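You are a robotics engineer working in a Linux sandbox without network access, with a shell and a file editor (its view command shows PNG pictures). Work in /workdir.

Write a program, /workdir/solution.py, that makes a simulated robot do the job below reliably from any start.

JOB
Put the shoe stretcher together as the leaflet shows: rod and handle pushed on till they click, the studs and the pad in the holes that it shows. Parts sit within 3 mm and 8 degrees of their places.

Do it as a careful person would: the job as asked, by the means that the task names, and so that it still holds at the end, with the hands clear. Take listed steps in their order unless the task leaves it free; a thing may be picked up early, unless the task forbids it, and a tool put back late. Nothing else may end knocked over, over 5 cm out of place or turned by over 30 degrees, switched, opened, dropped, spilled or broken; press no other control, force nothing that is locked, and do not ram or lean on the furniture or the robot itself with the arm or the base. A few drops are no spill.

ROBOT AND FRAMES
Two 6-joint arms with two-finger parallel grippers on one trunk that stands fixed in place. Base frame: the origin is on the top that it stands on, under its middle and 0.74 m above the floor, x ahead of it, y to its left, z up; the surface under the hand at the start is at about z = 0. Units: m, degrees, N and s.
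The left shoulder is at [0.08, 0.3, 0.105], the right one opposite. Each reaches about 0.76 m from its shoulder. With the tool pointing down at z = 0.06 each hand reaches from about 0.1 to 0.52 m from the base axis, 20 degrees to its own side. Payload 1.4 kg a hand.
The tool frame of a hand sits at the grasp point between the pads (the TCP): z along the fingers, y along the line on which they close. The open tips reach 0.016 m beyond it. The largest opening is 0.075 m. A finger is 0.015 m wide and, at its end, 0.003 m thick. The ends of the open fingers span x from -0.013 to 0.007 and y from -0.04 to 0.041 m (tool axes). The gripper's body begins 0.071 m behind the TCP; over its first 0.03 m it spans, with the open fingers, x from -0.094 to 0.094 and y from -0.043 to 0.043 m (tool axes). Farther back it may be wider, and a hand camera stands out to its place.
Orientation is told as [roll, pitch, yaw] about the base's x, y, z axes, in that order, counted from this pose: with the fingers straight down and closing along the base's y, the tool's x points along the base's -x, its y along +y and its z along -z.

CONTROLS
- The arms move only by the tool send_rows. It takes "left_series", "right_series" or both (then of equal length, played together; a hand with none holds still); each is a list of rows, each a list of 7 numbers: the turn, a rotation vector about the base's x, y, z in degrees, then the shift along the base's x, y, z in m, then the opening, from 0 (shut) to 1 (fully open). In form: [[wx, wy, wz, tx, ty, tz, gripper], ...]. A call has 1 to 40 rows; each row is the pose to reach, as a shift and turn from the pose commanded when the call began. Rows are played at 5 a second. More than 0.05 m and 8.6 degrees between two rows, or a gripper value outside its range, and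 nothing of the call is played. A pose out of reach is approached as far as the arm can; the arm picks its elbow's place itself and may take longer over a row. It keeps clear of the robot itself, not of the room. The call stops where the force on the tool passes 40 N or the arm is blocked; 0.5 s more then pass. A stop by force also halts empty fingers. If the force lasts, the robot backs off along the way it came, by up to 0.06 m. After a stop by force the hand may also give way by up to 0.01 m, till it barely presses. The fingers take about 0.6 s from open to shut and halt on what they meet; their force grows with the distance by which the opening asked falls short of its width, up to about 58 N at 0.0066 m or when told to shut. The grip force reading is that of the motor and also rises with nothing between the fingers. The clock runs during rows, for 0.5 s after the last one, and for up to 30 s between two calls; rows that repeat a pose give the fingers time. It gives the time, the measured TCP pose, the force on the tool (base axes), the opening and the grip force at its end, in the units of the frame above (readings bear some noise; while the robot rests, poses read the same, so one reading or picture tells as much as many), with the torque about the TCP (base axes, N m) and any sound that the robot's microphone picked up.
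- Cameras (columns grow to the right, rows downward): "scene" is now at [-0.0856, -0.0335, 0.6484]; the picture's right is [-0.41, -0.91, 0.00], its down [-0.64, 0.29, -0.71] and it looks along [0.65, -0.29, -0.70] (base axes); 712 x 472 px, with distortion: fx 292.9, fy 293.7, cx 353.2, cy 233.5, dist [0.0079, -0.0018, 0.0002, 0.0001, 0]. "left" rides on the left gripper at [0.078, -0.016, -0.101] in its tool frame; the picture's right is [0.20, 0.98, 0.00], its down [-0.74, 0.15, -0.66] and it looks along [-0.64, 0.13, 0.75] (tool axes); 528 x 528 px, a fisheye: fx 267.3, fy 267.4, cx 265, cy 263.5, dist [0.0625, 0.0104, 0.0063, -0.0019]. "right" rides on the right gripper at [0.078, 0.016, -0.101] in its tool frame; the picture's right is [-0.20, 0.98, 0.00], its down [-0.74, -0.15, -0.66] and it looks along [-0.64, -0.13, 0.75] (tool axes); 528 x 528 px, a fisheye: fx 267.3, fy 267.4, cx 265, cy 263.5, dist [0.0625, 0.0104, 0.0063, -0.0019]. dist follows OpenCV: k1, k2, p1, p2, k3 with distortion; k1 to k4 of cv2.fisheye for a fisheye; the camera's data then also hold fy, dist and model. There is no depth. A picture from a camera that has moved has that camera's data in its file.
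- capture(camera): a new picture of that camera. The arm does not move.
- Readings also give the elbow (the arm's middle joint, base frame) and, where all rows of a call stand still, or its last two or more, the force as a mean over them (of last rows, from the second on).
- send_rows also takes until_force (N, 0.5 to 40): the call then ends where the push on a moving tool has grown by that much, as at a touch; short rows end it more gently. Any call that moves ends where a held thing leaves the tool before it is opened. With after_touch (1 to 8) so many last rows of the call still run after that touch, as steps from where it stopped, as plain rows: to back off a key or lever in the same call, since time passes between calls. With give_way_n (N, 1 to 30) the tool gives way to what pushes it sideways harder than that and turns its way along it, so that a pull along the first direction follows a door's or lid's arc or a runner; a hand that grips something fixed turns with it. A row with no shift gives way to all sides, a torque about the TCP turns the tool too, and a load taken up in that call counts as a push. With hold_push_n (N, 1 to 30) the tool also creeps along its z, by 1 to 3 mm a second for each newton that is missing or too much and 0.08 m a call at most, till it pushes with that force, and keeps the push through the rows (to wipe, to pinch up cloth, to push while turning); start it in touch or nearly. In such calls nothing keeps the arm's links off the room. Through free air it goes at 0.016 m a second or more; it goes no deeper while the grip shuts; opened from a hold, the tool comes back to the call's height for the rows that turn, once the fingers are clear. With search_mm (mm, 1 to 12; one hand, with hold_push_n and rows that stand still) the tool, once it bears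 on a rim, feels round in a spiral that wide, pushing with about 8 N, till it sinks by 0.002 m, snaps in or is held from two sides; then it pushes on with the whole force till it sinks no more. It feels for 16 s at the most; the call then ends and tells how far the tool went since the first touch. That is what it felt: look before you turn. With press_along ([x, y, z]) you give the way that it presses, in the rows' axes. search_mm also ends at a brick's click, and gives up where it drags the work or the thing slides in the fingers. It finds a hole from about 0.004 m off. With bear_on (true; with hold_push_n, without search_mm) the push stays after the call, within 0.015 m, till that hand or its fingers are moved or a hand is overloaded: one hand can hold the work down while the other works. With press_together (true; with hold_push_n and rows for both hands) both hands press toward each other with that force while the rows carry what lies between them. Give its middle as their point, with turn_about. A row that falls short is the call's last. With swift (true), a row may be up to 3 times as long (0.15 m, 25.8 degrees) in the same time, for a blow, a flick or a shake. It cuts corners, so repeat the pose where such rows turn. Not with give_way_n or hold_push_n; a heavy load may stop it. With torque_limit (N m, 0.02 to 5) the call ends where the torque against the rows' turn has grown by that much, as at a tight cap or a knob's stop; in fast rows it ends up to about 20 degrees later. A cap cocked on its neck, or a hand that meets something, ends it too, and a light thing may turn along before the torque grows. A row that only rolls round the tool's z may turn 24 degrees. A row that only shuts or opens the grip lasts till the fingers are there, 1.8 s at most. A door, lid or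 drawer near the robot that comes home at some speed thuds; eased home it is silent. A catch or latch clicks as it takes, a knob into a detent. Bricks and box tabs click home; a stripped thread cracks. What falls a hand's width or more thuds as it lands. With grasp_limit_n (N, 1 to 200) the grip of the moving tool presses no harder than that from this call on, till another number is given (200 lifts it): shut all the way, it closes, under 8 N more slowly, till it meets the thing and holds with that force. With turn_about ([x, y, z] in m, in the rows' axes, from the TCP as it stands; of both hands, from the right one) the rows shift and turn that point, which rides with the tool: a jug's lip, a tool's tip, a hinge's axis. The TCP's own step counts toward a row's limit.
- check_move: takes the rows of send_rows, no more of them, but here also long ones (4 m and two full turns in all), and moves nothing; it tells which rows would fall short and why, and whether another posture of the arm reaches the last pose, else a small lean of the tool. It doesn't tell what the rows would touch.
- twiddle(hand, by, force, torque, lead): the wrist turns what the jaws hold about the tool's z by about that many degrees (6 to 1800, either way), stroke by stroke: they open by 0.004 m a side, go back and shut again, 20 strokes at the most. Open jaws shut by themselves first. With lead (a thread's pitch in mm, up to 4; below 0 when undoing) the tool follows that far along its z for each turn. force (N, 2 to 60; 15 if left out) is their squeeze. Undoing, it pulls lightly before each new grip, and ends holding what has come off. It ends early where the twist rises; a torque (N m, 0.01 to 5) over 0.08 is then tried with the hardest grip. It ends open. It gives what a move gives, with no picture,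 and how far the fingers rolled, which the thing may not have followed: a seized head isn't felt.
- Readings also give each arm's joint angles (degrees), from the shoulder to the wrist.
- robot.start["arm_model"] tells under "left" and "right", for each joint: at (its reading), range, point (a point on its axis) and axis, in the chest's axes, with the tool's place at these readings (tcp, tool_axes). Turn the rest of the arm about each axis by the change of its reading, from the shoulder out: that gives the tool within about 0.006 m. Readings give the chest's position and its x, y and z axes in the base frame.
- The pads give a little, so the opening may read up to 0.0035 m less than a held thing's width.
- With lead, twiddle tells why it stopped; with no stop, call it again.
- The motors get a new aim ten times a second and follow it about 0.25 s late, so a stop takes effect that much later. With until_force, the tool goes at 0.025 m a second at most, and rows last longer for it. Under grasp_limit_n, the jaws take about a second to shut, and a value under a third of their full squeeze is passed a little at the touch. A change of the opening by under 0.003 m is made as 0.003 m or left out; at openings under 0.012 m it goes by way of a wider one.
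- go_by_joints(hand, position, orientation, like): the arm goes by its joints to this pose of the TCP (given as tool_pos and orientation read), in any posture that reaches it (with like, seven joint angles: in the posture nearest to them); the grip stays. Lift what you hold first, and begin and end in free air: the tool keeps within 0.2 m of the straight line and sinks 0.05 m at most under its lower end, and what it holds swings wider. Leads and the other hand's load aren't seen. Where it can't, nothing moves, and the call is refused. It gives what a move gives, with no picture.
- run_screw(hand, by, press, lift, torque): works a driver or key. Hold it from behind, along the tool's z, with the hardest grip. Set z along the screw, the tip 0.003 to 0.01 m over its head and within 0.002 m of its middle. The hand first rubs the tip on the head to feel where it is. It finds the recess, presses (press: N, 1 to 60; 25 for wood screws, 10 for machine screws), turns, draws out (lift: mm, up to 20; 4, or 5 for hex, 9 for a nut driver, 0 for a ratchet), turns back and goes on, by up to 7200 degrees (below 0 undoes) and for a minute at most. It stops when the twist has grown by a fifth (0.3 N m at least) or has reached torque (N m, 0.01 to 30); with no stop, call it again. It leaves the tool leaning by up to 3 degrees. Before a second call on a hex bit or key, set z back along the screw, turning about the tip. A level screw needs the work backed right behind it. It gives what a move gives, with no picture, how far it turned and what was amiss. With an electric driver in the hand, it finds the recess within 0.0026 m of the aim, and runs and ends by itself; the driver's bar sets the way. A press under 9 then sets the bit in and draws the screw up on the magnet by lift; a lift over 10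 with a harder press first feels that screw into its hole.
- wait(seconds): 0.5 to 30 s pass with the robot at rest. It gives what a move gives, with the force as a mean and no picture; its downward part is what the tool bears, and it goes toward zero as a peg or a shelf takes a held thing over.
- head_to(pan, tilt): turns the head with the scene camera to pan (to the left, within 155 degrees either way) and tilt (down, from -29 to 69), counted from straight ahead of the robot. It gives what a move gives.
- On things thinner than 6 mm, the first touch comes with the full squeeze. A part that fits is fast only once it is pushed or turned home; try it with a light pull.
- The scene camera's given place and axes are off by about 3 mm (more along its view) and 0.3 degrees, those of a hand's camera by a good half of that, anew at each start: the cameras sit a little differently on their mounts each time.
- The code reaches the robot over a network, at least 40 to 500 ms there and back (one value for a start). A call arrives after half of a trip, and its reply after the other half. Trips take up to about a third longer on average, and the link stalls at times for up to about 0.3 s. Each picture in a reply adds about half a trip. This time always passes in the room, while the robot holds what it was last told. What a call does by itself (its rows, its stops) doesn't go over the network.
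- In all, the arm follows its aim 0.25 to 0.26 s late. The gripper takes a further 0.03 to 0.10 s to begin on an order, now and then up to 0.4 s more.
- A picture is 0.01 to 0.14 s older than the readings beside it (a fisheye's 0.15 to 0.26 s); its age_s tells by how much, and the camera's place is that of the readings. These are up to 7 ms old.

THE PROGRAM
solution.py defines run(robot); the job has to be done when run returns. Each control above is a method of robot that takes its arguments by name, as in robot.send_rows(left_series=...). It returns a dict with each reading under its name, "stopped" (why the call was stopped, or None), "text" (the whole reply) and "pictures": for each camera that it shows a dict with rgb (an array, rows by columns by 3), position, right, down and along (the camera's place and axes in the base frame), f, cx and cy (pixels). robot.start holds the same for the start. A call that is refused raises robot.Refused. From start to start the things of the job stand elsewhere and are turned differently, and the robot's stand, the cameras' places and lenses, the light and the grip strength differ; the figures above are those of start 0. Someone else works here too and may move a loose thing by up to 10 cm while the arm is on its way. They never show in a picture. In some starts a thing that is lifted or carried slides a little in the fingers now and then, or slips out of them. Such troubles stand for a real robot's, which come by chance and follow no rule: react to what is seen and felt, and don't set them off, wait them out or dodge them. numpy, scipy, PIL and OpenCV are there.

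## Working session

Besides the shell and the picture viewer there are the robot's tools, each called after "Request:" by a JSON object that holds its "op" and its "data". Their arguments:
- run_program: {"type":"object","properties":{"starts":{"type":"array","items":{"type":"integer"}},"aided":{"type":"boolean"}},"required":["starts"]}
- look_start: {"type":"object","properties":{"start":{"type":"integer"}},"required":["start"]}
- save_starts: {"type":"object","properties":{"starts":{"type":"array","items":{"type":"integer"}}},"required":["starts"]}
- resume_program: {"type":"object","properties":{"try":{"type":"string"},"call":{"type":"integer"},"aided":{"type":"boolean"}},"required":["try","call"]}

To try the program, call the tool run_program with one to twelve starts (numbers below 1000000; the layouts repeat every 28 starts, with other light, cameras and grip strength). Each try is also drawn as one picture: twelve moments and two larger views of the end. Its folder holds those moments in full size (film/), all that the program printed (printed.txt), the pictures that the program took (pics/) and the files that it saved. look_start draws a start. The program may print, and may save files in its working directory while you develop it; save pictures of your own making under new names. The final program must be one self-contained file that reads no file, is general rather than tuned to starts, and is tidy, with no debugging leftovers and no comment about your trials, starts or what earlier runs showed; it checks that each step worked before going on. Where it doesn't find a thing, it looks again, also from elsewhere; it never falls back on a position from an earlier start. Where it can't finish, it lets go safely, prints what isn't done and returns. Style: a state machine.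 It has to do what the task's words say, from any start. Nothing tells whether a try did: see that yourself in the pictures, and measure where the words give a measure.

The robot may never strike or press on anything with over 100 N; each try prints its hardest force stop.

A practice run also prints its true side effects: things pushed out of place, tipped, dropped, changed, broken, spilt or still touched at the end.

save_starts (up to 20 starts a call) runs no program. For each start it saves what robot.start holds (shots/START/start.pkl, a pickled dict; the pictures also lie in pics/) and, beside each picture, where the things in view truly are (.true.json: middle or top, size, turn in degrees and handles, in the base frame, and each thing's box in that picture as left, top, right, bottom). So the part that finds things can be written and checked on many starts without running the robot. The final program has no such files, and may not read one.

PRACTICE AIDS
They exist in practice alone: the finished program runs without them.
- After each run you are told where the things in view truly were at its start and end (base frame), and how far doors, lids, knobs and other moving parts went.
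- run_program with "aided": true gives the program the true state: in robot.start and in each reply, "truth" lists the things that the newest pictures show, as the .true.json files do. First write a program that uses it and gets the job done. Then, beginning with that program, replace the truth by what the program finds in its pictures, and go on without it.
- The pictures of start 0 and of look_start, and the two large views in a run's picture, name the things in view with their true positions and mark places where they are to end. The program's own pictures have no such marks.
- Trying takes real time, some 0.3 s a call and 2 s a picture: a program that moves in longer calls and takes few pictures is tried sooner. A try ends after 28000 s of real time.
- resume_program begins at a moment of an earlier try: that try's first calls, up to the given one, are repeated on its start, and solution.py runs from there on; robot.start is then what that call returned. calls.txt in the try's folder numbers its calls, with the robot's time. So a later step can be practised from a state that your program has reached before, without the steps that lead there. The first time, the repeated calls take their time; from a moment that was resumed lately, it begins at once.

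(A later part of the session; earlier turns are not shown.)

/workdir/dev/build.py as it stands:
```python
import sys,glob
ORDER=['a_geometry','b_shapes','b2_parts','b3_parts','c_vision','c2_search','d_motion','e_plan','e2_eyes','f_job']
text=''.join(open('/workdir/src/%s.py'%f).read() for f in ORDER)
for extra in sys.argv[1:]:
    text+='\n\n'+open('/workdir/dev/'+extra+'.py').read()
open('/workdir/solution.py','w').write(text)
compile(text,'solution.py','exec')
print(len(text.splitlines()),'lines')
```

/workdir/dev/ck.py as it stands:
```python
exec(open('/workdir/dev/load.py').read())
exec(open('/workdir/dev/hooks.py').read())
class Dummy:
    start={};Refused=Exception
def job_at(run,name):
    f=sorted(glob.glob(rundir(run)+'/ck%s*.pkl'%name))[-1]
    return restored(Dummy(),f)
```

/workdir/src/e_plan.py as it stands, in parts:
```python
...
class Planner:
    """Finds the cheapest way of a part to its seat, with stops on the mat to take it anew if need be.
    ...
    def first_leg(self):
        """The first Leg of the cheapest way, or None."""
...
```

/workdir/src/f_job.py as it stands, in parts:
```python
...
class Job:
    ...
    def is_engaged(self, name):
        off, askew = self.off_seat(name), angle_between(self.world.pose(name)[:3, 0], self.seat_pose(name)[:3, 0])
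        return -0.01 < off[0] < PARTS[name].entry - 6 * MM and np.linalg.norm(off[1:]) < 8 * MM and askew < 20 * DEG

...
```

```bash
cd /workdir && cat src/f_job.py | tail -n +341
```

```text
        for side in reversed(SIDES):
            joints = plan_view(world, side, carry(world.pose("toe"), [-0.06, 0, 0]))[1]
            if joints is not None:
                rig.travel(side, joints)
                self.look(side)
                eyes.locate_leaflet()
            self.park(side)
        eyes.look("scene")
        eyes.locate_leaflet()
        self.name = next(iter(PARTS))
        return State.CHOOSE

    def choose(self):
        """Takes up the first step of the leaflet that isn't done."""
        if self.held():
            return State.FIND if "toe" in self.eyes.lost else State.PLAN
        to_do = [name for name in PARTS if name not in self.home]
        self.name, self.leg = to_do[0] if to_do else "toe", None
        if self.eyes.lost & {"toe", "heel", self.name}:
            return State.FIND
        if any(self.distance(name) > TOO_FAR for name in to_do) and room_to_draw(self.world) > 0.02:
            return State.DRAW_BOARD
        if self.name == "handle" and self.world.bodies["handle"].parent == "rack" and self.distance("handle") > FAR - 0.01:
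            if self.world.relative("rack", "board")[0, 3] > -RACK_WAY / 2:
                return State.DRAW_RACK
        return State.PLAN if to_do else State.INSPECT

    def draw_board(self):
        """Brings the board within reach."""
        self.slide_board(-room_to_draw(self.world))
        return State.CHOOSE

    def draw_rack(self):
        """Brings the handle within reach: the fingertips draw the rack a little nearer by its empty cradle."""
        rig, world = self.rig, self.world
        for side in SIDES:
            self.park(side)
        hook = plan_hook(world)
        if hook is None:
            raise Trouble("there is no room to take hold of the rack")
        side, tool = hook
        rig.set_opening(side, 0)
        rig.travel(side, rig.joints_for(side, raised(world.pose("rack") @ tool, HOVER)))
        for height in (0.02, 0):
            self.look(side)
            rig.settle(side, raised(world.pose("rack") @ tool, height))
        start, axis = world.pose("rack") @ tool, world.pose("rack")[:3, 0]
        for way in HOOK_PLAY + RACK_WAY + np.arange(0, 0.06, 0.005):
            rig.glide(side, shift(-way * axis) @ start, step=2.5 * MM)
            gone = (start - world.pose(side))[:3, 3] @ axis - HOOK_PLAY
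            if gone > RACK_WAY - 4 * MM:
                break
        world.bodies["rack"].local = world.bodies["rack"].local @ shift(-gone, 0, 0)
        world.loosen("rack", 3 * SLID)
        free = shift(HOOK_PLAY * axis) @ world.pose(side)
        rig.move(side, free, raised(free, HOVER))
        rig.set_opening(side, MAX_OPENING)
        self.look(side)
        self.view(world.pose("handle")[:3, 3])
        if world.relative("rack", "board")[0, 3] > -RACK_WAY / 2:
            raise Trouble("the rack doesn't slide")
        return State.CHOOSE

    def find(self):
        """Looks for a lost thing: where the scene camera suggests, where it was, then all round."""
        world, eyes = self.world, self.eyes
        name = next(name for name in ("toe", "heel", self.name) if name in eyes.lost)
        places = [floor_under(world, world.pose(name)[:3, 3])] if world.is_known(name) else []
        eyes.look("scene")
        hints = eyes.patches(name, 2)
        places = [place for _, place in hints[:1]] + places + [place for _, place in hints[1:]]
        shunned = []
        if name == "toe" or self.held():
            self.leave_toe()
        for place in places + [carry(world.pose("board"), [*spot, 0]) for spot in LOOKOUTS] + places:
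            if self.view(place, shunned):
                if name not in eyes.lost or eyes.search(name):
                    return State.CHOOSE
                shunned.append(world.camera_pose(eyes.picture)[:3, 3])
                if len(shunned) > 2:
                    eyes.tumbled.add(name)
        for side in SIDES:
            self.park(side)
        raise Trouble(f"the {name} is nowhere to be seen")

    def plan(self):
        world, name, held = self.world, self.name, self.held()
        engaged = self.is_engaged(name) and not held
        planner = Planner(world, name, engaged, held, self.failed[name])
        leg = planner.first_leg() or (held and planner.last_leg())
        if leg is None:
            if held:
                self.set_down_here()
            elif self.distance(name) > FAR - 0.04 and not self.drawn and room_to_draw(world) > 0.02:
                return State.DRAW_BOARD
            self.eyes.lost.add(name)
            raise Trouble(f"the {name} is out of reach")
        self.leg, body = leg, world.bodies[name]
        if engaged:
            world.attach(name, "toe")
            body.local = PARTS[name].seat @ shift(self.off_seat(name)[0], 0, 0) @ leg.goal
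        else:
            body.local = body.local @ leg.twin
        return State.MAKE_ROOM

    def make_room(self):
        """Has the other hand back the toe block if the part goes on the rod, else keep away."""
        side, other = self.leg.side, OTHER[self.leg.side]
        backs = self.leg.fork is not None and (self.held() or self.is_engaged(self.name) or self.has_room_to_take())
        if not backs or self.holder != other:
            self.park(other)
            if backs and self.held():
                self.bring_near()
            elif backs or self.holder:
                self.park(side)
        if backs:
            self.hold_toe(other, self.leg.fork)
        return State.TAKE if not self.held() else State.LINE_UP if self.leg.mounts else State.PUT_DOWN

    def take(self):
        rig, world, name, side, grip = self.rig, self.world, self.name, self.leg.side, self.leg.grip
        engaged = self.is_engaged(name)
        rig.set_opening(side, grip.opening(0.018))
        self.approach(side, name, grip.tool, np.array([1.8, 1.8, 1.3]) * MM)
        rig.set_opening(side, 0)
        if not -3.5 * MM < world.opening[side] - grip.width < grip.excess + 1 * MM:
            raise Trouble(f"the fingers did not close on the {name}")
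        rig.width[side] = grip.width
        world.attach(name, side)
        world.loosen(name, spread([4, 0.7, 4], [0.4, 2, 0.4]) * (2.5 if grip.excess else 1))
        if not grip.excess:
            world.constrain(name, side, lambda pose: np.array([carry(pose, grip.point)[1] / (0.2 * MM),
                                                               *pose[[0, 2], :3] @ grip.tool[:3, 1] / (0.5 * DEG)]))
        self.misses = rig.clicks = 0
        if engaged:
            return State.SEAT
        lifts = [raised(world.pose(side), height) for height in (0.03, 0.02)]
        lifts = [tool for tool in lifts if joint_room(world.joints_for(side, tool)).min() > JOINT_MARGIN]
        rig.move(side, lifts[0] if lifts else raised(backed_off(world.pose(side), 0.01), 0.01), step=0.008)
        world.loosen("rack", SLID)
        world.loosen(name, spread(0.5, 0.2))
        self.look(side, name, fresh=[name])
        return State.MAKE_ROOM if self.leg.mounts else State.PLAN

    def put_down(self):
        """Sets the part on the mat, to take it anew."""
        rig, world, name, side = self.rig, self.world, self.name, self.leg.side

        def goal(height):
            return raised(world.pose("board") @ self.leg.goal @ inverse(world.relative(name, side)), height)

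        self.back_out()
        rig.travel(side, rig.joints_for(side, goal(LIFT), goal(0.015)))
        self.look(side)
        rig.settle(side, goal(6 * MM))
        self.look(side)
        rig.glide(side, goal(-1.5 * MM))
        rig.set_opening(side, self.leg.grip.opening(0.018))
        world.place(name, "board", shift(*(world.relative(name, "board") - self.leg.goal)[:2, 3], 0) @ self.leg.goal, LYING)
        rig.move(side, backed_off(world.pose(side), HOVER))
        self.look(side)
        return State.CHOOSE

    def line_up(self):
        """Brings the part's mouth before the place where it goes on, by sight."""
        rig, name, side, part = self.rig, self.name, self.leg.side, PARTS[self.name]
        aside = TRIES[self.misses] + [0, part.above]
        self.bring_near()
        rig.settle(side, self.goal(part.entry + 0.012, aside))
        if self.misses % 3 == 1 and self.leg.fork is not None:
            self.look_from_aside()
        self.brace()
        self.look_at_work()
        if self.is_engaged(name):
            raise Trouble(f"the {name} doesn't come off again")
        for tolerance in np.array([0.8, 1.0, 1.3, 2, 3]) * MM:
            if self.has_slipped():
                return State.PLAN
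            rig.settle(side, self.goal(part.entry + BEFORE_MOUTH, aside))
            self.look_at_work()
            if np.linalg.norm(self.off_seat(name)[1:] - aside) < tolerance:
                return State.ENGAGE
        raise Trouble(f"something keeps the {name} from being lined up")

    def engage(self):
        """Feels for the mouth: the part gets some millimetres on only where it fits."""
        rig, name, side, part = self.rig, self.name, self.leg.side, PARTS[self.name]
        for way in (STRAIGHT_ON, ROUND_AND_ON):
            rig.glide(side, *[self.goal(part.entry - point[0], TRIES[self.misses] + point[1:]) for point in way], step=2 * MM)
            self.look_at_work(touching=True)
            if self.is_engaged(name):
                self.world.loosen(name, spread(0, np.linalg.norm(self.off_seat(name)[1:]) / MM / 2))
                self.world.constrain(name, "toe", lambda pose: carry(inverse(part.seat), pose[:3, 3])[1:] / (1 * MM))
                return State.SEAT
        self.misses = (self.misses + 1) % len(TRIES)
        if not self.misses:
            raise Trouble(f"the {name} doesn't go on")
        return State.LINE_UP

    def seat(self):
        """Slides the part along to its seat and pushes it home."""
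        rig, name, side, part = self.rig, self.name, self.leg.side, PARTS[self.name]
        left = self.off_seat(name)[0]
        self.brace()
        for distance in np.linspace(left, 0, 1 + math.ceil(max(left - 3 * MM, 0) / 0.045))[1:]:
            rig.glide(side, self.goal(distance), step=2.5 * MM)
            self.look_at_work(touching=True)
            if self.off_seat(name)[0] > distance + 0.02:
                return State.LINE_UP
        self.push(side, part)
        self.look_at_work(touching=True)
        return State.LET_GO

    def let_go(self):
        world, name, part = self.world, self.name, PARTS[self.name]
        self.rig.relax()
        left = 0 if self.has_clicked() else max(self.off_seat(name)[0], 0)
        play = np.abs(part.seat[:3, 0]) * (0 if self.has_clicked() else 3) + 0.2
        world.place(name, "toe", part.seat @ shift(left, 0, 0) @ self.leg.goal, spread([2, 0.2, 0.2], play))
        self.withdraw(self.leg.side, self.leg.grip.opening(0.008))
        world.loosen("toe", SLID)
        if name == "handle" and self.holder:
            self.nudge_toe(4 * MM)  # the heel block lags on the mat, which closes the gaps on the rod
        return State.CHECK

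    def check(self):
        """A part that clicks is home once it has clicked, any other if it is seen at its seat."""
        name, part = self.name, PARTS[self.name]
        self.look(self.leg.side)
        if not self.has_clicked():
            if "toe" in self.eyes.lost:
                raise Trouble("the toe block is not where it was")
            if self.eyes.matches[name].refutes():
                self.lose(name)
                raise Trouble(f"the {name} is not on its seat")
            if part.clicks or self.off_seat(name)[0] > (NEARLY_HOME if part.on_rod else HOME):
                raise Trouble(f"the {name} has not gone home")
        self.home.add(name)
        return State.CHOOSE

    def recover(self):
        """After a setback: goes on with a part that is still held, else gets the hands clear."""
        rig, world, name = self.rig, self.world, self.name
        if self.leg and (self.held() or not self.eyes.lost & {name, "toe"}):
            self.failed[name].append((self.leg.side, self.leg.grip))
        if rig.dropper():
            rig.width[rig.dropper()] = 0.0
            self.lose(name)
        rig.relax()
        empty = [side for side in SIDES if not world.load(side)]
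        for side in empty:
            if side != self.holder:
                if rig.asked_opening[side] == 0:
                    rig.set_opening(side, min(world.opening[side] + 0.016, MAX_OPENING))
                if Obstacles(world, side).gap(world.joints[side], world.opening[side], 0.01) < 0.01:
                    with contextlib.suppress(Trouble):
                        rig.move(side, backed_off(world.pose(side), 0.03))
        if self.held() and np.linalg.norm(self.off_seat(name)) < PARTS[name].entry + 0.02:
            with contextlib.suppress(Trouble):
                self.look_at_work(touching=True)
            if self.has_clicked():
                return State.LET_GO
            if self.is_engaged(name) and "toe" not in self.eyes.lost:
                return State.SEAT if self.setbacks[name] % 2 and name not in self.eyes.lost else State.LET_GO
        if isinstance(self.problem, Crowding):
            self.crowded.add(name)
            for side in 2 * empty:  # one hand may have to go before the other can
                with contextlib.suppress(Trouble):
                    self.park(side)
        return State.CHOOSE if name else State.SURVEY

    def inspect(self):
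        """Looks once more at the parts that no click holds; one that has left its hole is taken up again."""
        world, loose = self.world, {name for name, part in PARTS.items() if not part.on_rod}
        for name in loose:
            world.loosen(name, spread(0, 2 * EZ))
        seen, missed, shunned = set(), collections.Counter(), []
        for _ in range(4):
            if seen != loose and self.view(carry(world.pose("toe"), [-0.08, 0, 0]), shunned):
                shunned.append(world.camera_pose(self.eyes.picture)[:3, 3])
                seen |= {name for name in loose if self.eyes.matches[name].confirms()}
                missed.update(name for name in loose if self.eyes.matches[name].refutes())
        for name in loose - seen:
            if missed[name] > 1:
                self.lose(name)
        self.home -= {name for name in seen if self.off_seat(name)[0] > HOME}
        if len(self.home) < len(PARTS):
            raise Trouble("a part has left its seat")
        return State.RETURN_BOARD

    def return_board(self):
        """Slides the board back to where it was."""
        if abs(self.drawn) > 0.02:
            self.slide_board(self.drawn)
        return State.FINISH

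    def finish(self):
        for side in SIDES:
            self.park(side)
        print("The shoe stretcher is put together.")
        return State.DONE

    def give_up(self):
        """Sets down what is held, puts the board back and clears the hands, as far as that goes."""
        def set_down():
            self.rig.relax()
            if self.held() and self.is_engaged(self.name):
                self.let_go()
            elif self.held():
                self.leg = Planner(self.world, self.name, held=self.held()).last_leg() or self.leg
                if not self.leg.mounts:
                    self.put_down()

        def let_go_anyway():
            if self.held():
                self.set_down_here()

        if self.name:
            for action in (set_down, let_go_anyway, self.return_board, *[functools.partial(self.park, side) for side in SIDES]):
                with contextlib.suppress(Trouble, ValueError):
                    action()
        missing = [name for name in PARTS if name not in self.home] or ["clearing up"]
        print(f"Not done: {', '.join(missing)} ({self.problem}).")
        return State.DONE


def run(robot):
    Job(robot).run()
```

```bash
cd /workdir && cat src/e2_eyes.py; cat dev/hooks.py; cat dev/S.sh dev/L.sh
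```

```text
# ---------------------------------------------------------------- looking

REACHES = (40, 24, 14, 8, 4, 2.5, 2.5)
SLID = spread([0, 0, 1], [1, 1, 0])  # a thing on a level top may shift and turn a little
PUSHED = spread([0, 0, 8], [10, 10, 0])
SLIPPED = spread([3, 8, 3], [4, 0.5, 4])  # in the fingers
LYING = spread([0.7, 0.7, 6], [3, 3, 0.3])
LEAFLET_TURNS = np.arange(-14, 15, 2) * DEG
LEAFLET_PLACES = box(np.arange(-0.1, 0.101, 0.008), np.arange(0.266, 0.37, 0.005), (-MAT_HEIGHT,))


class Eyes:
    """Takes pictures and keeps the world model true to them.

    lost: things that are not where they were. tumbled: those that may have another side up.
    """

    def __init__(self, rig):
        self.rig, self.world = rig, rig.world
        self.lost, self.tumbled = set(), set(PARTS) - {"heel"}
        self.picture, self.matches = None, {}
        self.leaflet_scores = -np.add.outer((LEAFLET_TURNS / (4 * DEG)) ** 2,
                                            (((LEAFLET_PLACES - [0, 0.29, 0]) / [0.03, 0.015, 1]) ** 2).sum(1))

    def fit(self, fresh=(), start=None):
        """Fits all known things. A load is fitted only while `fresh`: it shows the same in every picture."""
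        world, camera = self.world, self.picture.camera
        names = [body.name for body in world.known() if body.name != "leaflet"]
        passive = [member for name in self.lost if world.is_known(name) for member in world.family(name)]
        if camera in SIDES:
            passive += [name for name in world.load(camera) if name not in fresh]
            names += [camera] * (self.rig.asked_opening[camera] > 0 and not self.rig.lean[camera].any())
        return world.fit(self.picture, names, REACHES, passive, start)

    def total(self, matches, name):
        return sum((matches[member] for member in self.world.family(name)), Match())

    def scenery(self, matches):
        """How well a picture is matched at all: by the board alone, or with the things on it."""
        return max(matches["board"], self.total(matches, "board"), key=lambda match: (match.confirms(), match.share))

    def look(self, camera, fresh=()):
        """Corrects the model by a new picture; tells whether the picture could be matched."""
        world = self.world
        self.picture = self.rig.capture(camera)
        prior = world.snapshot()
        self.matches = self.fit(fresh)
        if self.scenery(self.matches).share < 0.75:
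            self.try_other_starts(prior, fresh)
        if not self.scenery(self.matches).confirms():
            world.restore(prior)
            self.matches = {name: Match() for name in self.matches}
            return False
        for name in ("toe", "rack", *PARTS):
            if world.is_known(name) and world.bodies[name].parent != "toe":
                prior = self.follow(name, prior, fresh)
        return True

    def try_other_starts(self, prior, fresh):
        """A camera's place may be too far off for the search for edges to take hold at once."""
        world = self.world
        best = world.snapshot()
        for _ in range(10):
            world.restore(prior)
            start = self.rig.dice.multivariate_normal(np.zeros(len(world.cov)), world.cov, check_valid="ignore")
            matches = self.fit(fresh, start)
            if sum(matches.values(), Match()).agreed > sum(self.matches.values(), Match()).agreed:
                self.matches, best = matches, world.snapshot()
                if self.scenery(matches).share > 0.85:
                    break
        world.restore(best)

    def follow(self, name, prior, fresh):
        """Tries whether a thing that matches badly has moved a little, else counts it lost. Gives the prior to go on with."""
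        world, match = self.world, self.total(self.matches, name)
        held = world.root(name) in SIDES
        if name not in self.lost and match.telling >= 15 and match.share < (0.9 if held else 0.7):
            best = world.snapshot()
            world.restore(prior)
            world.loosen(name, SLIPPED if held else PUSHED)
            loosened = world.snapshot()
            matches = self.fit((*fresh, name))
            trial = self.total(matches, name)
            if trial.confirms() and trial.agreed > 1.15 * match.agreed + 5:
                self.matches, match, prior = matches, trial, loosened
            else:
                world.restore(best)
        large = name == "toe" or (held and PARTS[name].on_rod)
        if name != "rack" and match.refutes(45 if large else 15, 0.25 if held else 0.4):
            self.lost.add(name)
        elif match.confirms() and match.share > 0.8:
            self.lost.discard(name)
        return prior

    def locate_leaflet(self):
        """Puts the leaflet where, beside the board, it fits this picture and the earlier ones best."""
        world, board = self.world, self.world.pose("board")
        attitudes = [turn((heading(board[:3, 0]) + angle) * EZ) for angle in LEAFLET_TURNS]
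        places, free = carry(board, LEAFLET_PLACES), open_view(world, self.picture, ["leaflet"])
        self.leaflet_scores += score_poses(world, self.picture, free, "leaflet", attitudes, places, 0.006)
        row, column = np.unravel_index(self.leaflet_scores.argmax(), self.leaflet_scores.shape)
        world.place("leaflet", None, shift(places[column]) @ attitudes[row], spread(0, 0))

    def patches(self, name, count=3):
        """The places where the last picture may show a thing, likeliest first."""
        free = open_view(self.world, self.picture, (name, *self.lost))
        return likely_places(self.world, self.picture, free, SHAPES[name][PARTS[name].key if name in PARTS else 0], count)

    def search(self, name):
        """Searches the last picture for a thing that lies on a level top; tells whether it was found for sure."""
        world, solid = self.world, SHAPES[name][0]
        rests = [lying(name, np.eye(4), half) for half in (0, 1)] if name == "toe" else PARTS[name].rests
        rests = rests if name in (*self.tumbled, "toe") else rests[:1]
        free = open_view(world, self.picture, (name, *self.lost))
        turns = np.arange(0, 2 * math.pi, np.clip(solid.thickness / solid.radius / 4, 3 * DEG, 15 * DEG))
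        attitudes, poses = [turn(angle * EZ) @ rest for rest in rests for angle in turns], []
        for _, place in self.patches(name):
            radius, best = 0.012 + 0.6 * solid.thickness, []
            for _ in range(3):  # from low down a patch tells its distance badly
                places = grid(place, radius, 0.002 + solid.thickness / 50)
                scores = score_poses(world, self.picture, free, name, attitudes, places, 0.003)
                centre, place = place, places[scores.max(0).argmax()]
                if np.linalg.norm(place - centre) < 0.7 * radius:
                    break
            for row in np.argsort(-scores.max(1)):
                pose = shift(places[scores[row].argmax()]) @ attitudes[row]
                if len(best) < (4 if poses else 10) and all(unlike(name, pose, other) for other in best):
                    best.append(pose)
            poses += best
        guesses = [("board", inverse(world.pose("board")) @ pose, LYING if name in PARTS else 2 * SLID,
                    1 if is_usual(name, pose) else 0.7) for pose in poses]
        guesses += [("toe", pose, spread(3, 1.5), 1) for pose in part_way_on(name)]
        guesses += [("rack", ON_RACK[name], spread(3, 4 * np.abs(ON_RACK[name][0, :3]) + 1.5), 1.3)] if name in ON_RACK else []
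        prior, trials = world.snapshot(), []
        for parent, local, leeway, weight in guesses:
            world.place(name, parent, local, leeway)
            match = world.fit(self.picture, [name], REACHES[2:])[name]
            corners = carry(inverse(world.camera_pose(self.picture)) @ world.pose(name), solid.corners)
            if self.picture.shows(self.picture.pixels(corners)).mean() > 0.8:
                trials.append(((2 * match.agreed - match.telling) * weight, match, world.pose(name), world.snapshot()))
            world.restore(prior)
        if not trials:
            return False
        score, match, pose, state = max(trials, key=lambda trial: trial[0])
        rivals = [trial[0] for trial in trials if unlike(name, pose, trial[2])]
        if name in ("toe", "heel") and match.telling < 45:
            return False
        if not match.confirms() or match.share < 0.7 or score < 1.15 * max(rivals, default=0):
            return False
        world.restore(state)
        self.lost.discard(name)
        return True


def part_way_on(name):
    """The poses, in the toe block's frame, of a part on its way to its seat; the rod may hang in the hole's mouth."""
    part = PARTS.get(name)
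    poses = [part.seat @ shift(left, 0, 0) for left in np.arange(0, part.entry, 7 * MM)] if part else []
    return poses + [shift(-3 * MM, 0, 0) @ turn(8 * DEG * EY)] * (name == "rod")


def is_usual(name, pose):
    """Whether a thing has the side up that it usually has."""
    return name not in PARTS or (pose @ inverse(PARTS[name].rests[0]))[2, 2] > 0.9


def unlike(name, pose, other):
    """Whether two poses of a thing differ by more than a fit can make up for."""
    key = SHAPES[name][0].centre
    if np.linalg.norm(carry(pose, key) - carry(other, key)) > 0.012:
        return True
    if name == "spacer":
        return abs(pose[:3, 0] @ other[:3, 0]) < math.cos(25 * DEG)
    askew = angle_between(pose[:3, 0], other[:3, 0]) > 25 * DEG
    return askew or (name == "heel" and angle_between(pose[:3, 2], other[:3, 2]) > 25 * DEG)
# ---- dev hooks
import pickle, time, os, sys, traceback
np.set_printoptions(suppress=True, linewidth=200, precision=1)
DEV = dict(n=0, calls=0, truth=[], save=True, t0=time.time(), stop=None)
CONF = {}
if os.path.exists('/workdir/dev/CONF.py'): exec(open('/workdir/dev/CONF.py').read())
TRUE_NAME = dict(toe='toe block', heel='heel block', rod='stretcher rod', spacer='spacer', handle='handle', pad='instep pad', stud1='stud', stud2='stud', stud3='stud', rack='rack')
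CENTRE = dict(toe=(-.076, 0, -.002), heel=(.0273, 0, -.001), rod=(.0715, 0, 0), spacer=(.02, 0, 0), handle=(.0165, 0, 0), pad=(-.0005, 0, 0), stud1=(-.001, 0, 0), stud2=(-.001, 0, 0), stud3=(-.001, 0, 0), rack=(0, 0, .012))
def true_thing(w, name):
    c = carry(w.pose(name), CENTRE[name])
    t = [x for x in DEV['truth'] if TRUE_NAME[name] in x['name']]
    return c, (min(t, key=lambda x: np.linalg.norm(np.array(x['centre']) - c)) if t else None)
def truth_err(w, name):
    if not w.is_known(name): return ''
    c, t = true_thing(w, name)
    if t is None: return ''
    return 'err%s' % ((c - t['centre']) @ w.pose('toe')[:3, :3] * 1e3)
def overlay(w, pic, k=2):
    im = cv2.resize(np.ascontiguousarray(pic.raw[..., ::-1].astype(np.uint8)), None, fx=k, fy=k, interpolation=cv2.INTER_CUBIC)
    cam = w.camera_pose(pic)
    for o in w.outlines(pic, [b.name for b in w.known()] + ['left', 'right']):
        off, sure = w.measure(pic, o, np.zeros((len(o.points), len(w.cov))), 2.5)
        for p, a, s in zip(pic.pixels(carry(inverse(cam), o.points)), off, sure):
            cv2.circle(im, tuple(int(round(v * k + (k - 1) / 2)) for v in p), 1 if k > 1 else 0, (0, 255, 0) if s > 0 and abs(a) < 1 else (0, 255, 255) if s > 0 else (255, 128, 0) if s < 0 else (0, 0, 255), -1)
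    return im[::-1, ::-1] if pic.fisheye else im
class Spy:
    def __init__(s, robot):
        s.r = robot; s.start = robot.start; s.Refused = robot.Refused
        DEV['truth'] = robot.start.get('truth', [])
    def __getattr__(s, name):
        def f(**k):
            DEV['calls'] += 1
            r = getattr(s.r, name)(**k)
            if r.get('truth'): DEV['truth'] = r['truth']
            if name != 'capture':
                DEV['reply'] = r
                odd = [l for l in r['text'].splitlines() if not l.startswith(('stops so far', 'clock', 'left_', 'right_', 'chest', 'head', 'truth', 'left joints allow', 'right joints allow'))]
                if odd: print('   [%d] %s !! %s' % (DEV['calls'], name, ' | '.join(odd)[:300]))
            else: DEV['last_capture'] = r
            return r
        return f
def dump_look(eyes, before, tag=''):
    w = eyes.world; job = DEV['job']
    DEV['n'] += 1
    extra = ''
    if job.name in PARTS and w.is_known(job.name):
        name = job.name
        extra = '| %s %s toe %s' % (name, truth_err(w, name), truth_err(w, 'toe'))
        if job.leg is not None and np.linalg.norm(job.off_seat(name)[1:]) < .03 and job.off_seat(name)[0] < PARTS[name].entry + .04:
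            rel = inverse(job.seat_pose(name)) @ w.pose(name)
            extra += ' off%s tilt%s toe@%s %.1f bias%s' % (rel[:3, 3] / MM, rel[1:3, 0] / DEG, w.relative('toe', 'board')[:2, 3] / MM, heading(w.relative('toe', 'board')[:3, 0]) / DEG, job.rig.bias[job.leg.side] / DEG)
        elif job.leg is not None and w.root(name) is None:
            extra += ' miss%s' % (carry(inverse(w.pose(name) @ job.leg.grip.tool), w.pose(job.leg.side)[:3, 3]) / MM)
    print(' '.join((' '.join(['%s%d [%d] %s' % (tag, DEV['n'], DEV['calls'], eyes.picture.camera[0]), ' '.join('%s %.2f/%d' % (n, v.share, v.telling) for n, v in eyes.matches.items() if v.telling > 9 and (v.share < .75 or n == job.name)), 'LOST%s' % sorted(eyes.lost) if eyes.lost else '', extra])).split()).join(['  ', '']).replace('[ ', '['))
    if DEV['save']:
        cv2.imwrite('o%03d.jpg' % DEV['n'], overlay(w, eyes.picture), [1, 85])
        pickle.dump(dict(before=before, after=w.snapshot(), joints=dict(w.joints), mount=w.mount, camera=eyes.picture.camera, reply=DEV['last_capture'], lost=set(eyes.lost), name=job.name), open('p%03d.pkl' % DEV['n'], 'wb'))
def state_before(w):
    return pickle.dumps((w.snapshot(), dict(w.joints), dict(w.opening), dict(w.colours)))
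_look = Eyes.look
def look(self, camera, *a, **k):
    before = state_before(self.world)
    r = _look(self, camera, *a, **k)
    dump_look(self, before, 'look ' if r else 'BADlook ')
    return r
Eyes.look = look
_search = Eyes.search
def search(self, name):
    before = state_before(self.world)
    r = _search(self, name)
    dump_look(self, before, 'search %s %s %s ' % (name, r, truth_err(self.world, name)))
    return r
Eyes.search = search
_locate = Eyes.locate_leaflet
def locate(self):
    _locate(self)
    t = [x for x in DEV['truth'] if 'leaflet' in x['name']]; P = self.world.pose('leaflet')
    if t: print('   leaflet off', (P[:2, 3] - t[0]['centre'][:2]) @ P[:2, :2] / MM, '%.0f' % ((heading(P[:3, 0]) / DEG - t[0]['yaw'] + 180) % 360 - 180))
Eyes.locate_leaflet = locate
_follow = Eyes.follow
def follow(self, name, prior, *a):
    old = self.world.bodies[name].local
    r = _follow(self, name, prior, *a)
    if r is not prior: print('   followed', name, step_between(old, self.world.bodies[name].local) / ([DEG] * 3 + [MM] * 3))
    return r
Eyes.follow = follow
_exert = Rig.exert
def exert(self, leans, aims=()):
    w = self.world; t0 = {s: w.pose(s) for s in leans}
    _exert(self, leans, aims)
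    R = DEV['job'].seat_pose(DEV['job'].name)[:3, :3] if not aims and DEV['job'].name in PARTS else w.pose('board')[:3, :3]
    if aims: print('   tips z', *[carry(w.pose(s), TIP_LENGTH * EZ)[2].round(4) for s in SIDES], end='')
    print('   exert', *[x for s in leans for x in (s[0], '%.0fdeg' % (np.abs(leans[s]).max() / DEG), (w.pose(s)[:3, 3] - t0[s][:3, 3]) @ R / MM, 'F', np.array(DEV['reply'][s + '_ft_force']) @ R)])
Rig.exert = exert
_first = Planner.first_leg
def first_leg(self):
    leg = _first(self); w = self.world
    print('   plan cost %.1f' % self.cost)
    for tb, pl, h in self.entries or []:
        side, g = self.holds[h]; rel = inverse(w.pose('board')) @ tb.poses[pl]; tool = tb.poses[pl] @ g.tool
        print('     ', side, 'c %.1f g %.1f' % (tb.costs[pl, h], g.cost), g.point / MM, 'tilt %.0f' % (math.acos(-tool[2, 2]) / DEG), 'q', np.round(w.joints_for(side, tool) / DEG).astype(int), 'at', rel[:2, 3] / MM, 'yaw %.0f' % (heading(rel[:3, 0]) / DEG))
    return leg
Planner.first_leg = first_leg
_step = Job.step
def step(self, state):
    DEV['job'] = self
    checkpoint(self, state)
    print('%s %s [call %d, %.0f s, clock %.0f]' % (state.name, self.name, DEV['calls'], time.time() - DEV['t0'], DEV.get('reply', {}).get('clock', 0)), flush=True)
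    if time.time() - DEV['t0'] > CONF.get('seconds', 2400) or sum(self.setbacks.values()) > CONF.get('setbacks', 4) or self.misses > CONF.get('misses', 6) or CONF.get('stop', lambda j, s: 0)(self, state):
        print('DEV STOP'); return State.DONE
    n = sum(self.setbacks.values())
    r = _step(self, state)
    if sum(self.setbacks.values()) > n: print('  TROUBLE', self.problem)
    if state in (State.DRAW_BOARD, State.RETURN_BOARD): print('   drawn %.0f' % (self.drawn / MM), [(x['centre'], x['yaw']) for x in DEV['truth'] if 'board' in x['name']], self.world.pose('board')[:2, 3] / MM)
    if state is State.INSPECT: print('   final', {n: self.off_seat(n).round(4).tolist() for n in PARTS})
    if state is State.TAKE and self.leg: print('   closed %.1f for %.1f' % (self.world.opening[self.leg.side] / MM, self.leg.grip.width / MM))
    return r
Job.step = step
def checkpoint(job, st):
    w = job.world
    own = {k: v for k, v in job.__dict__.items() if k not in ('rig', 'world', 'eyes', 'leg', 'failed')}
    own['problem'] = str(own['problem'])
    leg = job.leg and dict(job.leg.__dict__, grip=job.leg.grip.__dict__)
    state = dict(snap=w.snapshot(), world={k: v for k, v in w.__dict__.items() if k not in ('bodies', 'errors', 'cov')}, rig={k: v for k, v in job.rig.__dict__.items() if k not in ('robot', 'world')},
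                 job=own, leg=leg, lost=job.eyes.lost, calls=DEV['calls'], n=DEV['n'], state=st.name)
    pickle.dump(state, open('ck%03d_%s.pkl' % (DEV['calls'], st.name), 'wb'))
def restored(robot, path):
    state = pickle.load(open(path, 'rb'))
    first = pickle.load(open('/workdir/shots/0/start.pkl', 'rb'))
    spy = Spy(robot); spy.start = first
    job = Job(spy); w = job.world
    w.restore(state['snap']); w.__dict__.update(state['world'])
    job.rig.__dict__.update(state['rig'])
    if 'command' not in state['rig']: job.rig.command = {s: job.rig.aim[s] + job.rig.lean[s] for s in SIDES}
    job.__dict__.update(state['job']); job.eyes.lost = state['lost']
    if state['leg']:
        job.leg = Leg.__new__(Leg); job.leg.__dict__.update(state['leg'])
        job.leg.grip = Grip.__new__(Grip); job.leg.grip.__dict__.update(state['leg']['grip'])
    DEV.update(calls=state['calls'], n=state['n'], job=job)
    return job, State[state['state']]
def run(robot):
    if os.path.exists('/workdir/dev/RESUME') and robot.start.get('clock', 1) > 0:
        job, state = restored(robot, open('/workdir/dev/RESUME').read().strip())
    else:
        job, state = Job(Spy(robot)), State.SURVEY
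    if 'main' in CONF: return CONF['main'](job, state)
    while state is not State.DONE:
        state = job.step(state)
#!/bin/bash
# S.sh run: troubles and outcome of each start
for d in $(printf "/workdir/runs/%03d_start*" $1); do echo "== $(basename $d)"; grep -nE 'TROUBLE|!!|followed|BADlook|search|Not done|put together|DEV STOP|Error|Traceback' $d/printed.txt | grep -v 'heard: snap$' | sed -e 's/ bias\[.*//' -e 's/toe err\[[^]]*\]//' -e 's/ toe@.*//' | cut -c1-${2:-130} | head -${3:-14}; grep -E '^[A-Z_]+ ' $d/printed.txt | awk '$1=="ENGAGE"{e[$2]++} $1=="PUT_DOWN"{p[$2]++} {last=$0} END{for(k in e) if(e[k]>1) printf "%s engages %d; ",k,e[k]; for(k in p) printf "%s staged %d; ",k,p[k]; print last}'; done
#!/bin/bash
# L.sh run start [from to]: short log
f=$(printf "/workdir/runs/%03d_start%s/printed.txt" $1 $2)
sed -e 's/ bias\[.*//' -e 's/toe err\[[^]]*\]//' -e 's/ toe@.*//' $f | cut -c1-170 | sed -n "${3:-1},${4:-\$}p"
```

```bash
cd /workdir && cat dev/load.py; python3 dev/build.py hooks; for r in 406 511 363 376 333; do echo $r; ls runs/029_start$r | grep -E '^ck.*PLAN' | tr '\n' ' '; echo; done; ls -d runs/02[5-9]* | tr '\n' ' '
```

```text
import sys,glob,pickle,json,time,os
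sys.path.insert(0,'/workdir/dev')
for _f in ['/workdir/src/%s.py'%f for f in ['a_geometry','b_shapes','b2_parts','b3_parts','c_vision','c2_search','d_motion','e_plan','e2_eyes','f_job']]: os.path.exists(_f) and exec(compile(open(_f).read(),_f,'exec'))
from common import pk,bgr,mont,lab,crop,get,rundir
from common import load as load_start
np.set_printoptions(suppress=True,linewidth=200,precision=2)
def overlay(w,pic,names=None,k=2,show=('rack',)):
    im=cv2.resize(np.ascontiguousarray(pic.raw[...,::-1].astype(np.uint8)),None,fx=k,fy=k,interpolation=cv2.INTER_CUBIC)
    cam=w.camera_pose(pic)
    for o in w.outlines(pic,names or [b.name for b in w.known()]+['left','right']):
        off,sure=w.measure(pic,o,np.zeros((len(o.points),len(w.cov))),2.5)
        for p,a,s in zip(pic.pixels(carry(inverse(cam),o.points)),off,sure):
            cv2.circle(im,tuple(int(round(v*k+(k-1)/2)) for v in p),1 if k>1 else 0,(0,255,0) if s>0 and abs(a)<1 else (0,255,255) if s>0 else (255,128,0) if s<0 else (0,0,255),-1)
    for n,so,P in w.placed_solids(pic.camera):
        if so.colour is None and n in show:
            for p in pic.pixels(carry(inverse(cam)@P,so.outline(carry(inverse(P),cam[:3,3]),.008)[0])):cv2.circle(im,tuple(int(round(v*k+(k-1)/2)) for v in p),0,(255,0,255),-1)
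    return im[::-1,::-1] if pic.fisheye else im

def seed(w,truth):
    b=get(truth,'board');w.place('board',None,shift(*b['centre'][:2],.009)@turn(EZ*b['yaw']*DEG),[0,0,.5*DEG,3*MM,3*MM,0])
    flat=[.1*DEG,.1*DEG,1*DEG,1*MM,1*MM,.1*MM]
    w.place('rack','board',shift(0,-.09,0),flat);w.place('toe','board',shift(-.069,.0405,.024),flat)
    h=get(truth,'heel');w.place('heel',None,shift(*h['centre'][:2],.033)@turn(EZ*h['yaw']*DEG)@shift(-.0275,0,0),[0]*6);w.attach('heel','board');w.place('heel','board',w.bodies['heel'].local,np.array(flat)*[1,1,2,2,2,1])
    s=[.5*DEG]*3+[1*MM,1*MM,.5*MM]
    w.place('rod','rack',shift(-.0865,-.009,.024),s);w.place('spacer','rack',shift(.115,-.009,.026),s);w.place('handle','rack',shift(.222,.015,.025),s)
    for i,u in enumerate((-.26,-.212,-.164)):w.place('stud%d'%(i+1),'rack',shift(u,-.03,.0235)@UP,s)
    w.place('pad','rack',shift(-.235,.03,.0235)@UP,s)
2661 lines
406
ck044_PLAN.pkl ck096_PLAN.pkl ck115_PLAN.pkl ck123_PLAN.pkl ck153_PLAN.pkl ck154_PLAN.pkl ck155_PLAN.pkl ck168_PLAN.pkl ck197_PLAN.pkl ck220_PLAN.pkl ck243_PLAN.pkl ck251_PLAN.pkl ck290_PLAN.pkl ck296_PLAN.pkl ck302_PLAN.pkl ck310_PLAN.pkl 
511
ck048_PLAN.pkl ck103_PLAN.pkl ck119_PLAN.pkl ck127_PLAN.pkl ck156_PLAN.pkl ck157_PLAN.pkl ck158_PLAN.pkl ck170_PLAN.pkl ck199_PLAN.pkl ck200_PLAN.pkl ck201_PLAN.pkl ck202_PLAN.pkl ck214_PLAN.pkl ck276_PLAN.pkl 
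363
ck015_PLAN.pkl ck068_PLAN.pkl ck085_PLAN.pkl ck093_PLAN.pkl ck149_PLAN.pkl ck169_PLAN.pkl ck178_PLAN.pkl ck255_PLAN.pkl ck269_PLAN.pkl ck277_PLAN.pkl ck310_PLAN.pkl ck323_PLAN.pkl ck351_PLAN.pkl ck365_PLAN.pkl ck434_PLAN.pkl ck474_PLAN.pkl ck529_PLAN.pkl ck559_PLAN.pkl 
376
ck046_PLAN.pkl ck105_PLAN.pkl ck121_PLAN.pkl ck129_PLAN.pkl ck183_PLAN.pkl ck201_PLAN.pkl ck209_PLAN.pkl ck283_PLAN.pkl ck299_PLAN.pkl ck307_PLAN.pkl ck337_PLAN.pkl ck349_PLAN.pkl ck405_PLAN.pkl ck429_PLAN.pkl ck463_PLAN.pkl ck493_PLAN.pkl ck519_PLAN.pkl 
333
ck015_PLAN.pkl ck076_PLAN.pkl ck092_PLAN.pkl ck100_PLAN.pkl ck156_PLAN.pkl ck174_PLAN.pkl ck182_PLAN.pkl ck201_PLAN.pkl ck225_PLAN.pkl ck304_PLAN.pkl ck324_PLAN.pkl ck332_PLAN.pkl ck390_PLAN.pkl ck439_PLAN.pkl ck475_PLAN.pkl ck505_PLAN.pkl ck531_PLAN.pkl 
runs/025_start1 runs/025_start13 runs/025_start20 runs/025_start25 runs/025_start4 runs/025_start7 runs/026_start20 runs/026_start25 runs/026_start3 runs/026_start4 runs/026_start7 runs/026_start9 runs/027_start12 runs/027_start14 runs/027_start20 runs/027_start25 runs/027_start27 runs/027_start9 runs/028_start300 runs/028_start333 runs/028_start363 runs/028_start376 runs/028_start406 runs/028_start424 runs/029_start1009 runs/029_start2047 runs/029_start300 runs/029_start333 runs/029_start363 runs/029_start376 runs/029_start406 runs/029_start511 
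```

```bash
cd /workdir && cat > dev/t80.py <<'E'
exec(open('/workdir/dev/ck.py').read())
for spec in sys.argv[1:]:
    run,ck=spec.split(':')
    job,st=job_at(run,ck)
    w,name,held=job.world,job.name,job.held()
    t=time.time()
    print('==',spec,name,'held' if held else '', 'failed',len(job.failed[name]))
    p=Planner(w,name,job.is_engaged(name) and not held,held,[])
    p.first_leg();print('  %.1f s'%(time.time()-t),flush=True)
E
(python3 dev/t80.py 29/406:044_PLAN 29/406:096_PLAN 29/406:123_PLAN 29/406:168_PLAN 29/406:220_PLAN 29/406:251_PLAN 29/363:277_PLAN 29/363:269_PLAN > /tmp/a.txt 2>&1 &) ; python3 dev/t80.py 29/511:048_PLAN 29/511:103_PLAN 29/511:127_PLAN 29/511:170_PLAN 29/511:214_PLAN 29/376:046_PLAN 29/376:283_PLAN 29/333:304_PLAN > /tmp/b.txt 2>&1; sleep 15; cat /tmp/a.txt /tmp/b.txt
```

```text
== 29/406:044_PLAN rod  failed 0
   plan cost 1.2
      right c 0.0 g 0.0 [80.  0.  0.] tilt 10 q [35 29 86 59  7 44] at [-86.  -99.4] yaw -0
      right c 1.2 g 0.0 [80.  0.  0.] tilt 18 q [44 41 69 54 -2 55] at [-88.6  40.1] yaw -0
  0.5 s
== 29/406:096_PLAN spacer  failed 0
   plan cost 5.9
      right c 0.5 g 0.0 [19.8  0.   0. ] tilt 30 q [28 38 73 44 16 34] at [115.9 -98.8] yaw 0
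      right c 0.6 g 0.0 [19.8  0.   0. ] tilt 30 q [51 49 59 43 -1  1] at [-9.9 92.9] yaw 60
      left c 0.0 g 0.0 [19.8  0.   0. ] tilt 0 q [-19  28  91  59   1 -75] at [-9.9 92.9] yaw 60
      left c 1.8 g 0.0 [19.8  0.   0. ] tilt 30 q [-23  23 101  46  30 -20] at [-62.6  39.7] yaw -1
  0.5 s
== 29/406:123_PLAN spacer  failed 0
   plan cost 1.7
      left c 0.0 g 0.0 [19.8  0.   0. ] tilt 0 q [-19  26  93  59   1 -74] at [-16.6  96.1] yaw 59
      left c 1.7 g 0.0 [19.8  0.   0. ] tilt 30 q [-23  23 101  46  30 -20] at [-64.2  40.3] yaw -1
  0.1 s
== 29/406:168_PLAN spacer  failed 0
   plan cost 1.7
      left c 0.0 g 0.0 [19.8  0.   0. ] tilt 0 q [-23  34  81  63   1 -18] at [-19.8 110. ] yaw -1
      left c 1.7 g 0.0 [19.8  0.   0. ] tilt 30 q [-23  23 101  45  30 -19] at [-65.2  39.1] yaw -1
  0.2 s
== 29/406:220_PLAN heel  failed 0
   plan cost 9.9
      left c 0.9 g 1.2 [20.  0.  2.] tilt 51 q [-20  47  69  10  -3  -5] at [279.6  92.4] yaw 172
      left c 1.4 g 1.2 [20.  0.  2.] tilt 50 q [-18  51  55  58  49  70] at [130.    2.8] yaw 90
      right c 1.6 g 0.0 [20.  0.  2.] tilt 40 q [ 29  57  43  55 -31 -44] at [130.    2.8] yaw 90
      right c 1.8 g 0.0 [20.  0.  2.] tilt 40 q [56 37 77 45 35 59] at [-26.4  40.2] yaw 0
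  0.9 s
== 29/406:251_PLAN heel  failed 0
   plan cost 5.3
      left c 0.0 g 0.0 [20.  0.  2.] tilt 1 q [-31  23  94  61   0  94] at [ 14.8 132.9] yaw -121
      left c 0.0 g 0.0 [20.  0.  2.] tilt 0 q [-20  26  90  62   1 -75] at [-13.6  86.4] yaw 60
      right c 0.5 g 0.2 [30.  0.  2.] tilt 40 q [51 39 77 25 -1  1] at [-13.6  86.4] yaw 60
      right c 1.5 g 0.2 [30.  0.  2.] tilt 40 q [55 38 75 45 35 57] at [-26.3  40.8] yaw 1
  0.8 s
== 29/363:277_PLAN handle  failed 0
   plan cost 5.5
      right c 1.0 g 0.5 [25.8  0.   0. ] tilt 35 q [ 53  51  57  36  -9 -15] at [-3.7 99.5] yaw 69
      right c 4.0 g 0.5 [25.8  0.   0. ] tilt 35 q [51 52 51 52 27 42] at [28.3 43.7] yaw 1
  0.7 s
== 29/363:269_PLAN handle held failed 0
   plan cost 9.3
      right c 0.0 g 0.0 [25.8  0.   0. ] tilt 47 q [32 58 36 43 24 22] at [199.2 -71.2] yaw -1
      right c 0.7 g 0.0 [25.8  0.   0. ] tilt 46 q [ 51  43  76  17 -16 -19] at [-4.2 94.3] yaw 75
      right c 1.0 g 0.5 [25.8  0.   0. ] tilt 35 q [ 52  51  56  38 -12 -21] at [-4.2 94.3] yaw 75
      right c 4.1 g 0.5 [25.8  0.   0. ] tilt 35 q [51 52 50 53 27 42] at [28.1 43.9] yaw 1
  0.7 s
== 29/511:048_PLAN rod  failed 0
   plan cost 2.2
      right c 0.0 g 0.0 [80.  0.  0.] tilt 10 q [36 29 85 58  8 42] at [-85.7 -99.3] yaw -0
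      right c 2.1 g 0.0 [80.  0.  0.] tilt 31 q [ 41  32  88  31 -11  53] at [-88.4  40.1] yaw 0
  1.1 s
== 29/511:103_PLAN spacer  failed 0
   plan cost 6.6
      right c 1.0 g 0.0 [19.8  0.   0. ] tilt 20 q [27 49 52 62 11 31] at [115.3 -98. ] yaw 0
      right c 5.6 g 0.0 [19.8  0.   0. ] tilt 62 q [ 41  20 134 -35 -16  70] at [-63.6  38.2] yaw -2
  0.5 s
== 29/511:127_PLAN spacer  failed 0
   plan cost 3.3
      left c 0.0 g 0.0 [19.8  0.   0. ] tilt 0 q [-17  30  88  65   1 -71] at [-17.5  96.6] yaw 61
      left c 3.3 g 0.0 [19.8  0.   0. ] tilt 45 q [-16  28 101  45  45 -12] at [-64.9  38.5] yaw -2
  0.2 s
== 29/511:170_PLAN spacer  failed 0
   plan cost 3.3
      left c 0.0 g 0.0 [19.8  0.   0. ] tilt 0 q [ -18   27   93   63    1 -100] at [-1.7 89.7] yaw 89
      left c 3.3 g 0.0 [19.8  0.   0. ] tilt 45 q [-17  28 101  45  45 -11] at [-65.7  37.7] yaw -2
  0.2 s
== 29/511:214_PLAN spacer  failed 0
   plan cost 3.4
      left c 0.0 g 0.0 [19.8  0.   0. ] tilt 0 q [ -17   28   92   63    1 -100] at [ 2.1 89.7] yaw 89
      left c 3.4 g 0.0 [19.8  0.   0. ] tilt 45 q [-16  28 101  45  46 -11] at [-65.4  37.5] yaw -2
  0.2 s
== 29/376:046_PLAN rod  failed 0
   plan cost 2.9
      right c 0.1 g 0.0 [80.  0.  0.] tilt 20 q [38 27 89 47 12 35] at [-85.7 -99.1] yaw -0
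      right c 2.8 g 0.0 [80.  0.  0.] tilt 48 q [ 40  28 106  -1 -18  54] at [-88.1  40.2] yaw 0
  2.2 s
== 29/376:283_PLAN handle  failed 0
   plan cost 11.7
      right c 1.5 g 0.5 [25.8  0.   0. ] tilt 45 q [30 57 46 35 20 21] at [192.7 -75.4] yaw 0
      right c 1.0 g 0.5 [25.8  0.   0. ] tilt 45 q [ 50  44  75  19 -19 -20] at [-4.2 94.3] yaw 75
      right c 0.8 g 0.5 [25.8  0.   0. ] tilt 40 q [ 50  48  65  29 -16 -21] at [-4.2 94.3] yaw 75
      right c 4.4 g 0.5 [25.8  0.   0. ] tilt 40 q [51 48 60 44 29 42] at [31.  39.2] yaw -0
  0.9 s
== 29/333:304_PLAN handle  failed 0
   plan cost 10.4
      right c 1.3 g 0.5 [25.8  0.   0. ] tilt 50 q [31 55 54 28 25 23] at [194.5 -73.9] yaw -0
      right c 1.6 g 0.5 [25.8  0.   0. ] tilt 50 q [53 57 53 30 30 29] at [ 54.3 105.8] yaw 15
      left c 0.5 g 0.5 [25.8  0.   0. ] tilt 30 q [-23  27  94  36 -20 -32] at [ 54.3 105.8] yaw 15
      left c 3.0 g 0.5 [25.8  0.   0. ] tilt 30 q [-32  27  92  37 -17 -26] at [30.1 39.4] yaw -0
  0.8 s
```

```bash
cd /workdir && cat dev/t76.py; python3 dev/t76.py 2>&1 | tail -20
```

```text
exec(open('/workdir/dev/ck.py').read())
job,st=job_at('29/333','197_TAKE');w=job.world;rig=job.rig
side='left';goal=rig.joints_for(side,backed_off(w.pose('heel')@job.leg.grip.tool,HOVER))
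print(w.joints[side]/DEG,goal/DEG,w.pose('leaflet')[:3,3])
op=0.07
for room,berth in ((TRAVEL_GAP, 2), (TRAVEL_GAP, 1)):
    ob=Obstacles(w,side,berth=berth);c=find_route(ob,w.joints[side],goal,op,room,rig.dice)
    if c: break
print(np.array(c)/DEG)
N=['tip','root','tip','root','palm','neck','cam','F','W']
for q in dense(side,c,0.03,8*DEG):
    T=w.hand_at(side,q)
    own=[(s,T@p) for s,p in hand_solids(side,op)]+arm_solids(w.true_chain(side,q))[2:]
    g=[min(min(s2.clearance(carry(inverse(p2)@p,s.probes)).min(),s.clearance(carry(inverse(p)@p2,s2.probes)).min()) for s2,p2 in part_solids('leaflet',w.pose('leaflet')))/MM for s,p in own]
    print((q/DEG).round(),(T[:3,3]/MM).round(),'%.0f'%(ob.gap(q,op,0.1)/MM),N[np.argmin(g)],round(min(g)))
[ 11.   3.  36.  60.  10. -33.] [429. 318. 530.] 39 F 103
[  9.   1.  42.  61.   7. -37.] [427. 310. 507.] 40 F 105
[  8.  -1.  48.  63.   5. -42.] [424. 302. 484.] 40 F 112
[  6.  -4.  53.  64.   3. -47.] [420. 295. 460.] 44 F 115
[  4.  -6.  59.  65.   1. -51.] [413. 288. 435.] 42 root 115
[  3.  -8.  64.  66.  -1. -56.] [405. 281. 410.] 47 root 108
[  1. -10.  70.  67.  -4. -61.] [396. 275. 385.] 48 root 102
[ -1. -12.  75.  69.  -6. -65.] [385. 270. 359.] 49 root 96
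[ -3. -15.  81.  70.  -8. -70.] [373. 265. 333.] 48 tip 84
[ -4. -17.  87.  71. -10. -75.] [359. 262. 307.] 45 palm 70
[ -6. -19.  92.  72. -12. -79.] [344. 260. 281.] 40 palm 54
[ -8. -21.  98.  74. -15. -84.] [328. 260. 256.] 35 palm 46
[-10. -15.  95.  75. -14. -87.] [343. 246. 244.] 42 palm 61
[-12.  -9.  92.  77. -14. -91.] [358. 232. 230.] 37 tip 71
[-14.  -3.  88.  78. -14. -94.] [372. 217. 215.] 31 tip 79
[-16.   3.  85.  80. -13. -98.] [384. 201. 197.] 31 tip 86
[ -18.    9.   82.   81.  -13. -101.] [394. 185. 177.] 32 root 94
[ -20.   16.   79.   83.  -12. -105.] [402. 169. 155.] 29 root 101
[ -22.   22.   76.   85.  -12. -108.] [408. 152. 131.] 26 root 111
[ -24.   28.   73.   86.  -12. -112.] [411. 136. 105.] 21 F 118
```

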